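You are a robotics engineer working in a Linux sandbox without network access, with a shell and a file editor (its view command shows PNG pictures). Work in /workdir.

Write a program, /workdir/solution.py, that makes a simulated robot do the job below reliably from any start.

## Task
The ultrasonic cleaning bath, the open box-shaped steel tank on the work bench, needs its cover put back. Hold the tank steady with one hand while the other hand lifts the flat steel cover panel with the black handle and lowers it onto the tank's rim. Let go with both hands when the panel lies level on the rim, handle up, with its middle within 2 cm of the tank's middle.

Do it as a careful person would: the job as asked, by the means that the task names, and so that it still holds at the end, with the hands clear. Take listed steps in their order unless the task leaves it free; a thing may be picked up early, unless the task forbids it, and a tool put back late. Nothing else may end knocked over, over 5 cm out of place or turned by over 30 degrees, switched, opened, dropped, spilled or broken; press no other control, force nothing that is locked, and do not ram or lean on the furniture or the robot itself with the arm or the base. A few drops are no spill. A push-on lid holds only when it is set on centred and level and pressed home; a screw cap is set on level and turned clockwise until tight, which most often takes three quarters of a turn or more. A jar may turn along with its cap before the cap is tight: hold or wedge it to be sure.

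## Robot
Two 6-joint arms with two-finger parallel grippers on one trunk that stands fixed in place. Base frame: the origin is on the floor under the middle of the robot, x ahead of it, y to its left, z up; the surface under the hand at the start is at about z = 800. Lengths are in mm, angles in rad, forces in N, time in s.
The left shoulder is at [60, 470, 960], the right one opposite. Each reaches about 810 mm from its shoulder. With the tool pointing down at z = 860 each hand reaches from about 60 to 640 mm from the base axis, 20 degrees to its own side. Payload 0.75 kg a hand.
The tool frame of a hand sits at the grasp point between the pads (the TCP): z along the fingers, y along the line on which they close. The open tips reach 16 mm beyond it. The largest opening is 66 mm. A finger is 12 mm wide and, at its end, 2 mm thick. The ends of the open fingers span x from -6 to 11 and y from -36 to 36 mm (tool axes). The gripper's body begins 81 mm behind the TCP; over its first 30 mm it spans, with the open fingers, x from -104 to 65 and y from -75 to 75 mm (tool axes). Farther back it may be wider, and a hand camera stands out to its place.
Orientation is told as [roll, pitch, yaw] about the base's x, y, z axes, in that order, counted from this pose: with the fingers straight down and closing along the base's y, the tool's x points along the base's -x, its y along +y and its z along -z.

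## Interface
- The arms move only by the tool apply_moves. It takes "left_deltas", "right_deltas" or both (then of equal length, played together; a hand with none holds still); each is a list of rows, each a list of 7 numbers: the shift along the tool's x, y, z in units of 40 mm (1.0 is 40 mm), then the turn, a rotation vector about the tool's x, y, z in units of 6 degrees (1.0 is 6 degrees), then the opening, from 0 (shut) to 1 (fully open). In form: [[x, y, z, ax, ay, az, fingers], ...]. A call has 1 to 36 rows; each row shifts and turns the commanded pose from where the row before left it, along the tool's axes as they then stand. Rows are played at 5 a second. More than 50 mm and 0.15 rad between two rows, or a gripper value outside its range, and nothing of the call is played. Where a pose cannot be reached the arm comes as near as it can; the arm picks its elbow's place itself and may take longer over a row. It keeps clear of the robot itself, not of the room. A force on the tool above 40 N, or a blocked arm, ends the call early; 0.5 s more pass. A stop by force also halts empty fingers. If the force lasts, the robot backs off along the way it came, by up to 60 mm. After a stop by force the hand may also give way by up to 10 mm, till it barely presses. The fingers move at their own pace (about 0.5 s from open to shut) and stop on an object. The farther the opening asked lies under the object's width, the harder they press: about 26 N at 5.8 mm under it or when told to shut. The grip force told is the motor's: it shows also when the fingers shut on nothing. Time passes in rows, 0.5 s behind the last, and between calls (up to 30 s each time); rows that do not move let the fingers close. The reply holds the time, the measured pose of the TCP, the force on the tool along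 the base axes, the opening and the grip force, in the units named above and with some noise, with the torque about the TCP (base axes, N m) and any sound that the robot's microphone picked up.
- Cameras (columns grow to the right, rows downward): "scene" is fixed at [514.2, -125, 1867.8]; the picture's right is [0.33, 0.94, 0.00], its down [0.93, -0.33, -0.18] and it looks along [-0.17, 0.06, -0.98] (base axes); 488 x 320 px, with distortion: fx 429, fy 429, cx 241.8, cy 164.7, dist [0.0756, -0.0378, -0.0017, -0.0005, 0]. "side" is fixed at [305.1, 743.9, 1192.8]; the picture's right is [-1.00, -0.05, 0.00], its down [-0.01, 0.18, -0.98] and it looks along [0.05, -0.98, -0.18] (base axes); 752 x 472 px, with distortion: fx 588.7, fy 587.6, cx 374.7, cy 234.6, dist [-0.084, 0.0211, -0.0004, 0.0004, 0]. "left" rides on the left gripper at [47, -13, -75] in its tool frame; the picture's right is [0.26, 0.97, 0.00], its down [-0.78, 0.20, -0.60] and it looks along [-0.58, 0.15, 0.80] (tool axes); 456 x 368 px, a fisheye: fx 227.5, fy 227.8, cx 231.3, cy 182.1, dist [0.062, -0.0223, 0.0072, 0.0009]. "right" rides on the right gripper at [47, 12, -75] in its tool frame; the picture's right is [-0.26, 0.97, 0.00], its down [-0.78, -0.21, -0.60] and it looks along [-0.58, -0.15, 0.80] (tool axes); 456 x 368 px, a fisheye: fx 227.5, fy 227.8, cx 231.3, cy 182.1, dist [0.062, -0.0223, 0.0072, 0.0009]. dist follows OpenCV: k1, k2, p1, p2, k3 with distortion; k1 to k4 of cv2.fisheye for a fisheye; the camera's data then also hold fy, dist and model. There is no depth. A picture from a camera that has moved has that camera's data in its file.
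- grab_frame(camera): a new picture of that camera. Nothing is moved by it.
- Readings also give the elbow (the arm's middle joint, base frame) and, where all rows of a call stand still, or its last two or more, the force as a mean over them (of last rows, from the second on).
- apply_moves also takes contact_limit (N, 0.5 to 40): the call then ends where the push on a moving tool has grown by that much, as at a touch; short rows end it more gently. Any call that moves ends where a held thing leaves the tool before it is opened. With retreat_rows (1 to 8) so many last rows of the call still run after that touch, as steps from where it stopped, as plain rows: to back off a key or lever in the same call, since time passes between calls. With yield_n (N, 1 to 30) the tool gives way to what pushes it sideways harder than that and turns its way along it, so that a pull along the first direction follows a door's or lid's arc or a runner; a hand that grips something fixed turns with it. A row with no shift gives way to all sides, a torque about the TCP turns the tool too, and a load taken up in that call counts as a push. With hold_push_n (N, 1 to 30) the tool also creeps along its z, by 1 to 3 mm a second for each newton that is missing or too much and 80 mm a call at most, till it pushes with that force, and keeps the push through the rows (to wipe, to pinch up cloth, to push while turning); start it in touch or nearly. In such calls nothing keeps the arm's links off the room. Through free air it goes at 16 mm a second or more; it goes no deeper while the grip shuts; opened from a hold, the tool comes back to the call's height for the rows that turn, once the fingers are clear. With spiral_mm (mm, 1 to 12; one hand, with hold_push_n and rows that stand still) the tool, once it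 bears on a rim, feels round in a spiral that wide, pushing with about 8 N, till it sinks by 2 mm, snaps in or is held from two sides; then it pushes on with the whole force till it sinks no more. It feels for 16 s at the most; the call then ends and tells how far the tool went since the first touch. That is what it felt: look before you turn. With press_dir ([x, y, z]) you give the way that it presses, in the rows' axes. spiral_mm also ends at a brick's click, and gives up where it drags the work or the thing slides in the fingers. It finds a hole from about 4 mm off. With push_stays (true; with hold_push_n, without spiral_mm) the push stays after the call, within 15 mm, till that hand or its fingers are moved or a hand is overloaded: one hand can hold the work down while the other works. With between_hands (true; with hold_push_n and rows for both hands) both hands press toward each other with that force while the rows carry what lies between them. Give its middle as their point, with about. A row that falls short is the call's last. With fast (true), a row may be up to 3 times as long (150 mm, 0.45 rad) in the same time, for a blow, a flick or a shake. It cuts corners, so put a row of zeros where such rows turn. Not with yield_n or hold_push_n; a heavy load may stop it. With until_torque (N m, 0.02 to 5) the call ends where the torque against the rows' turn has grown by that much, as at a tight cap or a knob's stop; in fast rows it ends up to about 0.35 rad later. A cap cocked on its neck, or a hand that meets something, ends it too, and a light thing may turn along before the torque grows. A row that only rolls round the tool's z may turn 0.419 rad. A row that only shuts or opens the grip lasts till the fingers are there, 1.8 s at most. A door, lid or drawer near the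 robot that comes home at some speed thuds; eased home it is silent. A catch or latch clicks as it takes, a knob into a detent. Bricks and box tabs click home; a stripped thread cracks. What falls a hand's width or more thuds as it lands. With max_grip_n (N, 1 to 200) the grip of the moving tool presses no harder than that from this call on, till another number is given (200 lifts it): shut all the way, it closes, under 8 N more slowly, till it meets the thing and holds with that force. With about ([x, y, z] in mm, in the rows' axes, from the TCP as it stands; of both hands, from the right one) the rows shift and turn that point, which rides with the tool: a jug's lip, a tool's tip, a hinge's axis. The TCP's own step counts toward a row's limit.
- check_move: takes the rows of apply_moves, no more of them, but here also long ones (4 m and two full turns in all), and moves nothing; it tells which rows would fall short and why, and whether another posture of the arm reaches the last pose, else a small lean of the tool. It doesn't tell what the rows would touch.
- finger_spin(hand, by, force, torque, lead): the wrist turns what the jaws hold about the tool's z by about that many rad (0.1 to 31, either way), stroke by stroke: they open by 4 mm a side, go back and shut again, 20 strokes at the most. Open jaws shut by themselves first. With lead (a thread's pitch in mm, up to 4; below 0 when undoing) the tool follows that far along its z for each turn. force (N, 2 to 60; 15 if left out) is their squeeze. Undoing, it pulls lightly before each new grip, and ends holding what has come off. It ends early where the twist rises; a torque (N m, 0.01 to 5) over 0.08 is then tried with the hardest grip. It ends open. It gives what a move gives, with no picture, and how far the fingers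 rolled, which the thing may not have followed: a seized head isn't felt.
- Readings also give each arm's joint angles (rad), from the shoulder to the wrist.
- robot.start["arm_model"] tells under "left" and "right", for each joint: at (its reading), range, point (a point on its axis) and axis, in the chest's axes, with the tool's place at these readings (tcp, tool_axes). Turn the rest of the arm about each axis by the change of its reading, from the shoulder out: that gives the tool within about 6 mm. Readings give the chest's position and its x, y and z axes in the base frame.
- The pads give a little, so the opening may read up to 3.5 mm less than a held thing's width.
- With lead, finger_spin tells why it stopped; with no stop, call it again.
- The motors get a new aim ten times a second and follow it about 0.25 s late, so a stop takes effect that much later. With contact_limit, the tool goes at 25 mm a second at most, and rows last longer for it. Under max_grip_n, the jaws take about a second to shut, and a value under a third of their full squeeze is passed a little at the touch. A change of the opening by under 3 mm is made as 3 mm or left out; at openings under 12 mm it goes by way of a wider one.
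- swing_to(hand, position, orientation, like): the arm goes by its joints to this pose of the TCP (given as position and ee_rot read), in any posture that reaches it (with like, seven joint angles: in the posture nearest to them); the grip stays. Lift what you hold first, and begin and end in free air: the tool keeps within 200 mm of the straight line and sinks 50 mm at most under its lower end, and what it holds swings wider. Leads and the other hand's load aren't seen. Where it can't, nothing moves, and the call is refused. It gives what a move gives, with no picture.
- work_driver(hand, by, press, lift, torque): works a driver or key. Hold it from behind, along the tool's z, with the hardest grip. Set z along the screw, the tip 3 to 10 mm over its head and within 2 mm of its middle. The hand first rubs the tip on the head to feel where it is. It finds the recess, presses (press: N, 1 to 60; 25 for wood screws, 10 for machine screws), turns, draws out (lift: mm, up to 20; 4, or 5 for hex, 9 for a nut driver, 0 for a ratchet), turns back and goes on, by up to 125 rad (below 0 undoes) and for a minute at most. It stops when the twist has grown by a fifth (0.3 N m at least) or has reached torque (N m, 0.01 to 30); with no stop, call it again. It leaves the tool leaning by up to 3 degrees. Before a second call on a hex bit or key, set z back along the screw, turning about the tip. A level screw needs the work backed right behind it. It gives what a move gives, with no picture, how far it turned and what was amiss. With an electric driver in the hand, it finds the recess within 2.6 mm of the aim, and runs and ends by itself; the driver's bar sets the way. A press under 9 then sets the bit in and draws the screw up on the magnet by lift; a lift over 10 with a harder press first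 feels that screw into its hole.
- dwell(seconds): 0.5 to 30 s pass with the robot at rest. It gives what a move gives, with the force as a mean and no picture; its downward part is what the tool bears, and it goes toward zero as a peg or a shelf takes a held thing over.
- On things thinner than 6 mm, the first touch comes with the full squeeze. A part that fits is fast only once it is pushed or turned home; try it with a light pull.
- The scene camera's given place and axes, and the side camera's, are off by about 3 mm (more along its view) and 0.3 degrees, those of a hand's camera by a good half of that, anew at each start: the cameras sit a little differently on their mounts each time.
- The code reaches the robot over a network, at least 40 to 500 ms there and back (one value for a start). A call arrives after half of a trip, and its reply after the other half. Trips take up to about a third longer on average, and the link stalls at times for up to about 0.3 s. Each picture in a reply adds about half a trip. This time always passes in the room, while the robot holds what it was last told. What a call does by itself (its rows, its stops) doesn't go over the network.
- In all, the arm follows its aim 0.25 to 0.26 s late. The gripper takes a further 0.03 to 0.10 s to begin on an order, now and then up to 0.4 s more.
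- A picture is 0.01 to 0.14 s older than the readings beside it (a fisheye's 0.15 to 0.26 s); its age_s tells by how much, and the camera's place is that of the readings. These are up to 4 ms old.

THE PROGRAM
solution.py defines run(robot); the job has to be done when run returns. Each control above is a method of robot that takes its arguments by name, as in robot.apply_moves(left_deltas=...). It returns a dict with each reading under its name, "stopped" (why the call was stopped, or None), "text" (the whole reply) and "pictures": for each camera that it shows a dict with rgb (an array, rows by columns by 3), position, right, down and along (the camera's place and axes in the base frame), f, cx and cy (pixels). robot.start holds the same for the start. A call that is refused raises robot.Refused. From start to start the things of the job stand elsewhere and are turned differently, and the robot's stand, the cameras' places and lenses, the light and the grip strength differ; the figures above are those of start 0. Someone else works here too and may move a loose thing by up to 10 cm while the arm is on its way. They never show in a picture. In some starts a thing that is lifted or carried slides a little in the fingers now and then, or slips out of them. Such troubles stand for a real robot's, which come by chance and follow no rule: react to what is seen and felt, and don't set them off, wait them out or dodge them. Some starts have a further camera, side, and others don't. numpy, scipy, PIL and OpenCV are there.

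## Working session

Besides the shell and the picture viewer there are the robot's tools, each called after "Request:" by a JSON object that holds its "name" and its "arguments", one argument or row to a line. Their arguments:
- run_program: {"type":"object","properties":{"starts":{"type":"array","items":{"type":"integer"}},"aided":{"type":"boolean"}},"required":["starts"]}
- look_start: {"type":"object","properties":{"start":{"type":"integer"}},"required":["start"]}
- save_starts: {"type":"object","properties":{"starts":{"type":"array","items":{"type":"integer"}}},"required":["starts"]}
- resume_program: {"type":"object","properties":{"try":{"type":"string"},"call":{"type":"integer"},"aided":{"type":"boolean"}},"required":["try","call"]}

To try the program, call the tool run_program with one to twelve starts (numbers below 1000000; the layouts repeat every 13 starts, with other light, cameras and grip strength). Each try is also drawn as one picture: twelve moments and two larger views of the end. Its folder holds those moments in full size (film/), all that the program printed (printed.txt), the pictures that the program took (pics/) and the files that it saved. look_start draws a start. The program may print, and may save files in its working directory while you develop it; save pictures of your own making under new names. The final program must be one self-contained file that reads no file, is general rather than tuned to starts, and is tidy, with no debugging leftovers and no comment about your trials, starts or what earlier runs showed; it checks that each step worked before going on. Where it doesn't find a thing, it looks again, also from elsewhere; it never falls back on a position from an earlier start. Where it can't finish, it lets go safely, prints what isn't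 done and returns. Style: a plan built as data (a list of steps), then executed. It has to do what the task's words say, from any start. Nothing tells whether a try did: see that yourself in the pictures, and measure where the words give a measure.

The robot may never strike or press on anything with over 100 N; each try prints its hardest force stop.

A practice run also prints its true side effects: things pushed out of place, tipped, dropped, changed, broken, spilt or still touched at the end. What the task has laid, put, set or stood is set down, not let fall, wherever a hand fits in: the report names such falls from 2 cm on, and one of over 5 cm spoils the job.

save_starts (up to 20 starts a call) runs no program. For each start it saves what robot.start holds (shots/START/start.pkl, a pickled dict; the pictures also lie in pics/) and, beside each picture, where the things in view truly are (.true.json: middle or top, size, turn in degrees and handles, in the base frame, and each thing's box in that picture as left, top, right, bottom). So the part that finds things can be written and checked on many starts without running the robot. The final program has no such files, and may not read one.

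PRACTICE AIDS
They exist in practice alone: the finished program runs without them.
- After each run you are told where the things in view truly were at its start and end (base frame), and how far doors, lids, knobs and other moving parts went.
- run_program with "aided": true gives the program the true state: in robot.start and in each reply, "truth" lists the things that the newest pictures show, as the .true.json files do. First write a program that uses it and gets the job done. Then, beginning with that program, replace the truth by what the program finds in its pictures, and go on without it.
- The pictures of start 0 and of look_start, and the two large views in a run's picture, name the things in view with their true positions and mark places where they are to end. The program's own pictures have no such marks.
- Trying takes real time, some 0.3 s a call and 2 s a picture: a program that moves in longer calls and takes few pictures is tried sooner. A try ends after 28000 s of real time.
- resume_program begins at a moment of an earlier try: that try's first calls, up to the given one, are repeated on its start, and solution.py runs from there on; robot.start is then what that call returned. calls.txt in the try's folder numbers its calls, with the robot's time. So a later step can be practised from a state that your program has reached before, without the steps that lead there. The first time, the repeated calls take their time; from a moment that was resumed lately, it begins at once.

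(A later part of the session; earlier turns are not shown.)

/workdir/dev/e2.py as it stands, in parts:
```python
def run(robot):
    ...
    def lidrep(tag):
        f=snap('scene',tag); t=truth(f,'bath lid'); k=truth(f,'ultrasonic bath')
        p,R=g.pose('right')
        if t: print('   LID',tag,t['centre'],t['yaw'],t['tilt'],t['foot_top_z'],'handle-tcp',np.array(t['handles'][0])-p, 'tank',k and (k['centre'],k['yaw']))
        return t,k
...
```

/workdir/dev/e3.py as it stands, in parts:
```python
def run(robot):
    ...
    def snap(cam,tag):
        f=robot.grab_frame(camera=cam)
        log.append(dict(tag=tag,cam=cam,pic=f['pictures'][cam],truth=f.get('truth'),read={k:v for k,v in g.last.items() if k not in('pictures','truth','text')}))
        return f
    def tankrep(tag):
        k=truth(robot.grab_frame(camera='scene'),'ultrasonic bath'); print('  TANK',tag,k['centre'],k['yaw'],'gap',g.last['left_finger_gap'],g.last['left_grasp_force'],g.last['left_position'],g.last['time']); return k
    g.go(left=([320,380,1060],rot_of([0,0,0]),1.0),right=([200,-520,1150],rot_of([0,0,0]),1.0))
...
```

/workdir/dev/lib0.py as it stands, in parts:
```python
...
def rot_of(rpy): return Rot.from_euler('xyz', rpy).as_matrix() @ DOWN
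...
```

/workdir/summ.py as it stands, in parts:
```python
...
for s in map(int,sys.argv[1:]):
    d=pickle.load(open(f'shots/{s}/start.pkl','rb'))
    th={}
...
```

```bash
cd /workdir; grep '^ left\|TANK\|swung' runs/004_start0/printed.txt | cut -c1-250 | head -16; cat > dev/cam.py <<'E'
import numpy as np, cv2
def project(pic,P):
    P=np.asarray(P,float); v=P-pic['position']
    x,y,z=v@pic['right'],v@pic['down'],v@pic['along']
    k=pic['dist']
    if pic['model']=='fisheye':
        r=np.hypot(x,y)+1e-9; th=np.arctan2(r,z); t2=th*th
        s=th*(1+t2*(k[0]+t2*(k[1]+t2*(k[2]+t2*k[3]))))/r; a,b=x*s,y*s
    else:
        x,y=x/z,y/z; r2=x*x+y*y; s=1+r2*(k[0]+r2*(k[1]+r2*k[4]))
        a=x*s+2*k[2]*x*y+k[3]*(r2+2*x*x); b=y*s+k[2]*(r2+2*y*y)+2*k[3]*x*y
    return np.stack([pic['cx']+pic['f']*a,pic['cy']+pic['fy']*b],-1)
E
python3 - <<'E'
import sys; sys.path.insert(0,'dev')
from lib0 import *; from cam import *
log=pickle.load(open('runs/004_start0/log.pkl','rb'))
outs=[]
for L in log[:3]:
    p=np.array(L['read']['left_position']);R=rot_of(L['read']['left_ee_rot'])
    ax=0 if L['tag']=='xz' else 1
    S=3
    a,z=np.meshgrid(np.arange(-135,100,1/S),np.arange(-260,40,1/S))
    P=p+a[...,None]*R[:,ax]+z[...,None]*R[:,2]
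    uv=project(L['pic'],P).astype(np.float32)
    im=cv2.remap(L['pic']['rgb'],uv[...,0],uv[...,1],cv2.INTER_CUBIC)
    im=(255*(im/255.)**0.55).astype(np.uint8)
    for v in range(-120,100,20):
        cv2.line(im,(int((v+135)*S),0),(int((v+135)*S),900),(255,255,0) if v else (255,0,0),1); cv2.putText(im,str(v),(int((v+135)*S)+2,890),0,0.4,(255,0,0))
    for v in range(-240,40,20):
        cv2.line(im,(0,int((v+260)*S)),(705,int((v+260)*S)),(255,255,0) if v else (255,0,0),1); cv2.putText(im,str(v),(2,int((v+260)*S)-2),0,0.4,(255,0,0))
    outs.append(im)
cv2.imwrite('pics/shape.png',np.hstack(outs)[...,::-1])
E
```

```text
 left t 3.2 p [ 321.   379.7 1059.1] err [ 1.  -0.3 -0.9] rerr [-0.4  1.   0.2] F [11.5, -3.6, 6.2] T [0.17, 0.35, 0.01] gap 66.0 0.1 q [0.325, -0.264, 0.0, 1.857, 0.012, 1.564, 0.326] stop None
 left t 6.8 p [ 321.2  380.6 1058.3] err [ 1.2  0.6 -1.7] rerr [-0.5  0.8  0.4] F [7.8, -3.3, 3.8] T [0.16, 0.28, 0.04] gap 66.0 0.0 q [0.321, -0.267, 0.0, 1.861, 0.012, 1.559, -1.244] stop None
 left t 9.1 p [ 321.3  380.6 1058.1] err [ 1.3  0.6 -1.9] rerr [-0.6  0.7  0.2] F [9.1, -3.6, 4.9] T [0.15, 0.35, 0.01] gap 10.0 0.1 q [0.321, -0.267, 0.0, 1.862, 0.012, 1.557, -1.248] stop None
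 left t 11.9 p [ 281.7  381.6 1123.2] err [ 1.7  1.6 -6.8] rerr [-0.4  1.1 -0.4] F [2.5, 0.8, -8.2] T [-0.15, -0.34, -0.02] gap 66.0 0.1 q [0.367, -0.367, 0.0, 1.731, 0.014, 1.792, -0.037] stop None
  TANK start [448.0, 100.0, 890.0] 90.0 gap 66.0 0.1 [281.7, 381.6, 1123.2] 11.9
swung left t 15.5 p [ 322.6  273.1 1038.1] err [ 1.5 -0.8 -6.9] rerr [ 0.9  1.4 -0.2] F [11.6, -6.2, 0.6] T [0.3, 0.17, 0.22] gap 66.0 0.0 q [0.435, -0.571, 0.0, 2.73, -0.782, -0.503, 0.646] stop None
 left t 17.3 p [325.9 270.7 934.4] err [ 1.3  0.3 -0.6] rerr [0.2 0.1 0. ] F [3.4, 1.0, 9.5] T [0.26, 0.23, -0.07] gap 66.0 0.1 q [0.445, 0.009, 0.0, 2.869, -0.368, -1.145, 0.094] stop None
 left t 20.1 p [366.6 240.6 929.4] err [ 0.9 11.3 -5.6] rerr [0.3 1.1 2. ] F [-14.8, 21.6, 7.3] T [-0.1, -0.35, 0.3] gap 66.0 0.0 q [0.529, 0.113, 0.0, 2.702, -0.251, -1.061, 0.091] stop None
 left t 26.4 p [368.5 239.4 929.1] err [ 2.8 10.1 -5.9] rerr [0.3 1.2 2.1] F [-12.2, 18.6, 6.5] T [-0.03, -0.24, 0.36] gap 64.0 2.4 q [0.531, 0.117, 0.0, 2.693, -0.25, -1.052, 0.093] stop None
  TANK 3 N [451.0, 95.0, 890.0] 90.0 gap 64.0 2.4 [368.5, 239.4, 929.1] 26.4
  TANK 3 N [451.0, 94.0, 890.0] 90.0 gap 63.8 2.5 [369.3, 238.6, 928.7] 42.2
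  TANK 3 N [451.0, 94.0, 890.0] 90.0 gap 64.0 2.3 [369.6, 238.3, 928.6] 58.0
  TANK 3 N [451.0, 94.0, 890.0] 90.0 gap 64.0 2.6 [369.8, 238.2, 928.5] 73.8
 left t 75.2 p [370.2 238.8 929. ] err [ 4.5  9.5 -6. ] rerr [0.1 1.2 2.3] F [-1.3, 10.4, 8.5] T [0.43, 0.42, 0.17] gap 61.2 3.3 q [0.531, 0.122, 0.0, 2.688, -0.246, -1.056, 0.094] stop None
  TANK 5 N [451.0, 94.0, 890.0] 90.0 gap 61.2 3.3 [370.2, 238.8, 929.0] 75.2
  TANK 5 N [451.0, 94.0, 890.0] 90.0 gap 61.2 3.3 [370.2, 238.7, 929.0] 91.1
```

View /workdir/pics/shape.png

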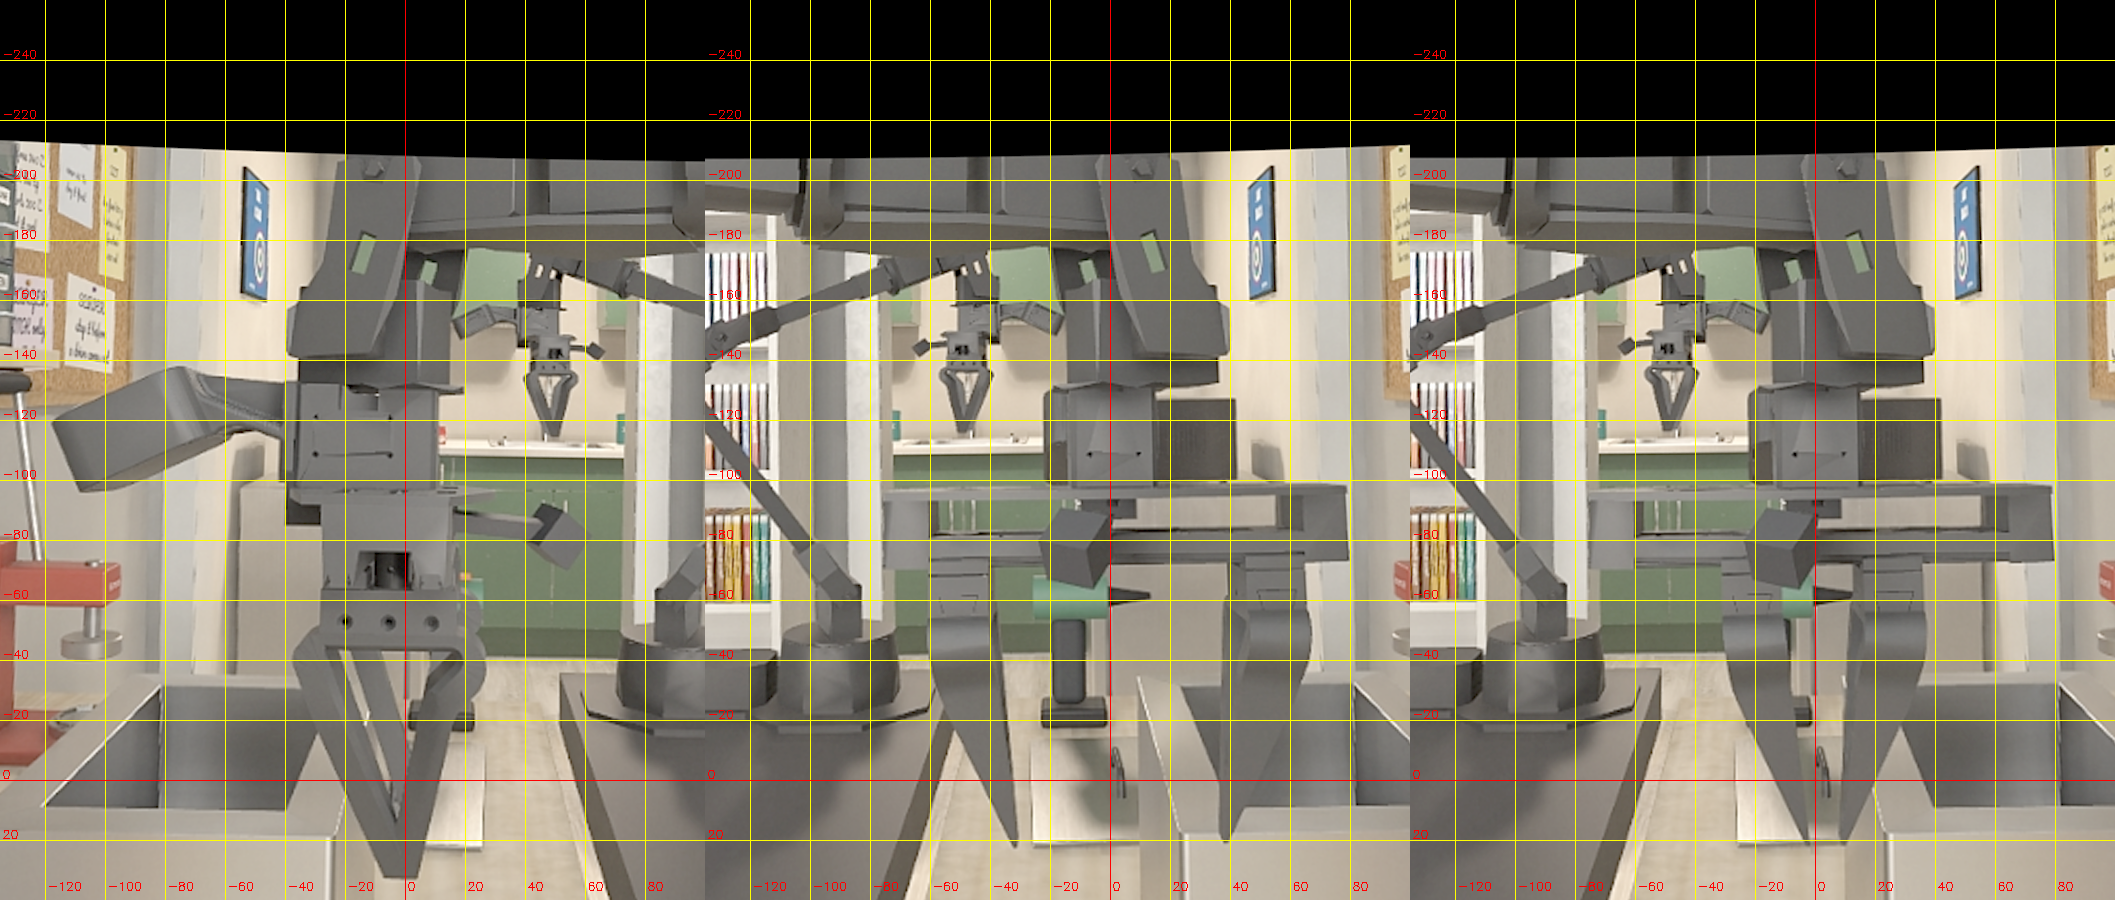

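```bash
cd /workdir; python3 - <<'E'
import sys; sys.path.insert(0,'dev')
from lib0 import *; from cam import *
import json,glob
def grid(pic,O,u,v,ra,rb,S,step=20):
    a,b=np.meshgrid(np.arange(*ra,1/S),np.arange(*rb,1/S))
    uv=project(pic,np.array(O)+a[...,None]*np.array(u)+b[...,None]*np.array(v)).astype(np.float32)
    im=cv2.remap(pic['rgb'],uv[...,0],uv[...,1],cv2.INTER_CUBIC)
    H,W=im.shape[:2]
    for t in range(int(np.ceil(ra[0]/step))*step,int(ra[1]),step):
        x=int((t-ra[0])*S); cv2.line(im,(x,0),(x,12),(255,0,0),1); cv2.line(im,(x,H//2-6),(x,H//2+6),(255,0,0),1); cv2.putText(im,str(t),(x+2,H-5),0,0.35,(255,0,0))
    for t in range(int(np.ceil(rb[0]/step))*step,int(rb[1]),step):
        y=int((t-rb[0])*S); cv2.line(im,(W//2-6,y),(W//2+6,y),(255,0,0),1); cv2.putText(im,str(t),(2,y+3),0,0.35,(255,0,0))
    return im
outs=[]
for s,c in ((1,(448,100)),(2,(448,50)),(14,(448,100))):
    d=pickle.load(open(f'shots/{s}/start.pkl','rb'))
    outs.append(grid(d['pictures']['scene'],[*c,980],[0,1,0],[1,0,0],(-160,160),(-110,110),2))
top=np.hstack(outs)
outs=[]
for s,c,y in ((1,(495,-156),7),(2,(477,-253),-8),(3,(397,-91),-3)):
    d=pickle.load(open(f'shots/{s}/start.pkl','rb')); y=np.radians(y)
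    outs.append(grid(d['pictures']['side'],[*c,800],[np.cos(y),np.sin(y),0],[0,0,-1],(-64,64),(-50,20),5,10))
mid=np.hstack(outs)
outs=[]
for s in (1,2,5):
    d=pickle.load(open(f'shots/{s}/start.pkl','rb'))
    outs.append(grid(d['pictures']['scene'],[0,0,833],[0,1,0],[1,0,0],(-640,640),(0,600),0.5,100))
cv2.imwrite('pics/dims.png',np.vstack([top,mid,np.hstack(outs)])[...,::-1])
E
```

```text
(no output)
```

View /workdir/pics/dims.png

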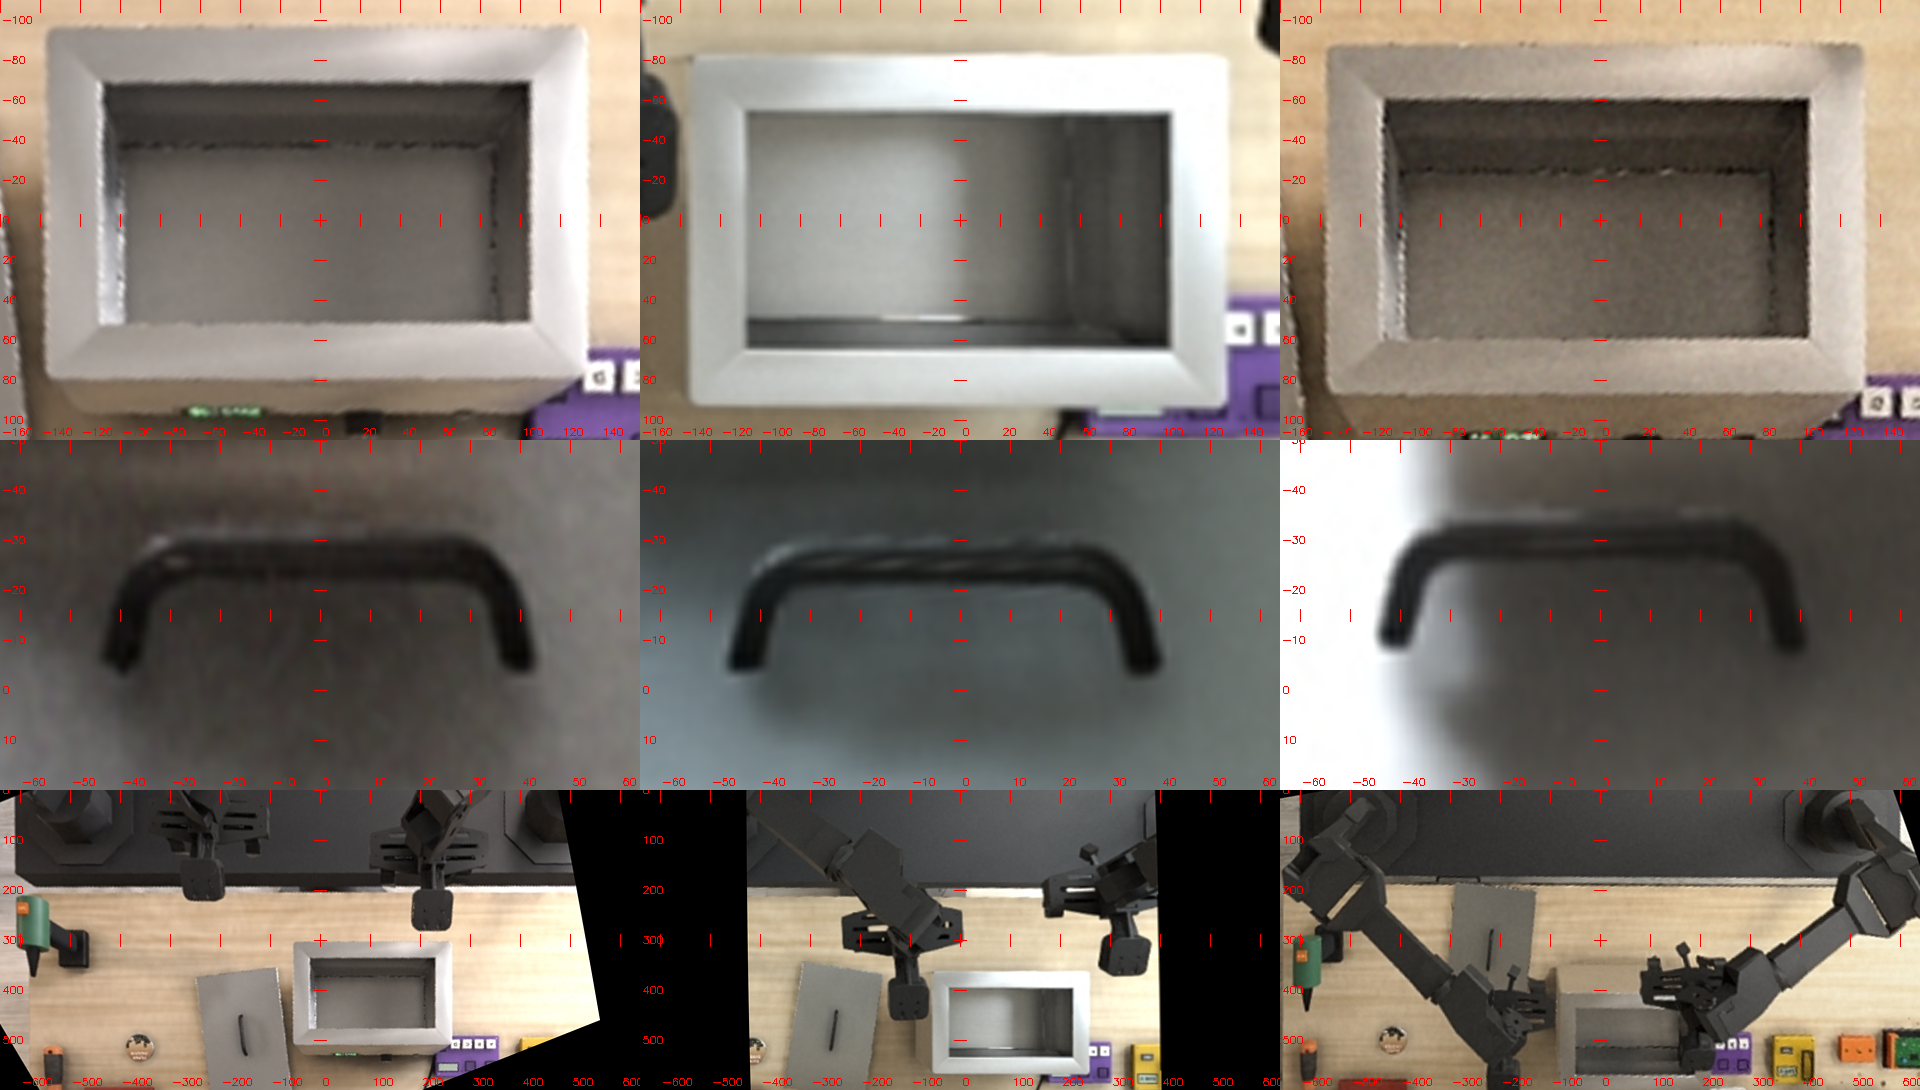

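```bash
cd /workdir; python3 - <<'E'
import sys; sys.path.insert(0,'dev')
from lib0 import *; from cam import *
ims=[]
def draw(L):
    pic=L['pic']; im=pic['rgb'].copy()
    for t in L['truth']:
        if t['name'] in('ultrasonic bath','bath lid'):
            y=np.radians(t['yaw']); Rz=Rot.from_euler('z',y).as_matrix(); a,b=t['size'][0]/2,t['size'][1]/2
            zs=[980,808] if t['name'][0]=='u' else [t['centre'][2]-13]
            C=np.array([[a,b],[a,-b],[-a,-b],[-a,b],[a,b]])
            P=[]
            for z in zs:
                for i in range(4):
                    for s in np.linspace(0,1,25): P.append([*(C[i]*(1-s)+C[i+1]*s),z])
            if len(zs)==2:
                for i in range(4):
                    for z in np.linspace(808,980,20): P.append([*C[i],z])
            P=np.array(P)@Rz.T+[*t['centre'][:2],0]
            for u in project(pic,P): cv2.circle(im,(int(round(u[0])),int(round(u[1]))),1,(255,0,0),-1)
    cv2.putText(im,L['tag'],(5,20),0,0.6,(0,255,0),2)
    return im
for r in ('003_start1','004_start0'):
    for L in pickle.load(open(f'runs/{r}/log.pkl','rb')):
        if L['cam'] in('left','right') and L['tag'] in('facing','astride','mid','low','shut','raised','high'): ims.append(draw(L))
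while len(ims)%4: ims.append(ims[0]*0)
cv2.imwrite('pics/m.png',np.vstack([np.hstack(ims[i:i+4]) for i in range(0,len(ims),4)])[...,::-1])
E
```

```text
(no output)
```

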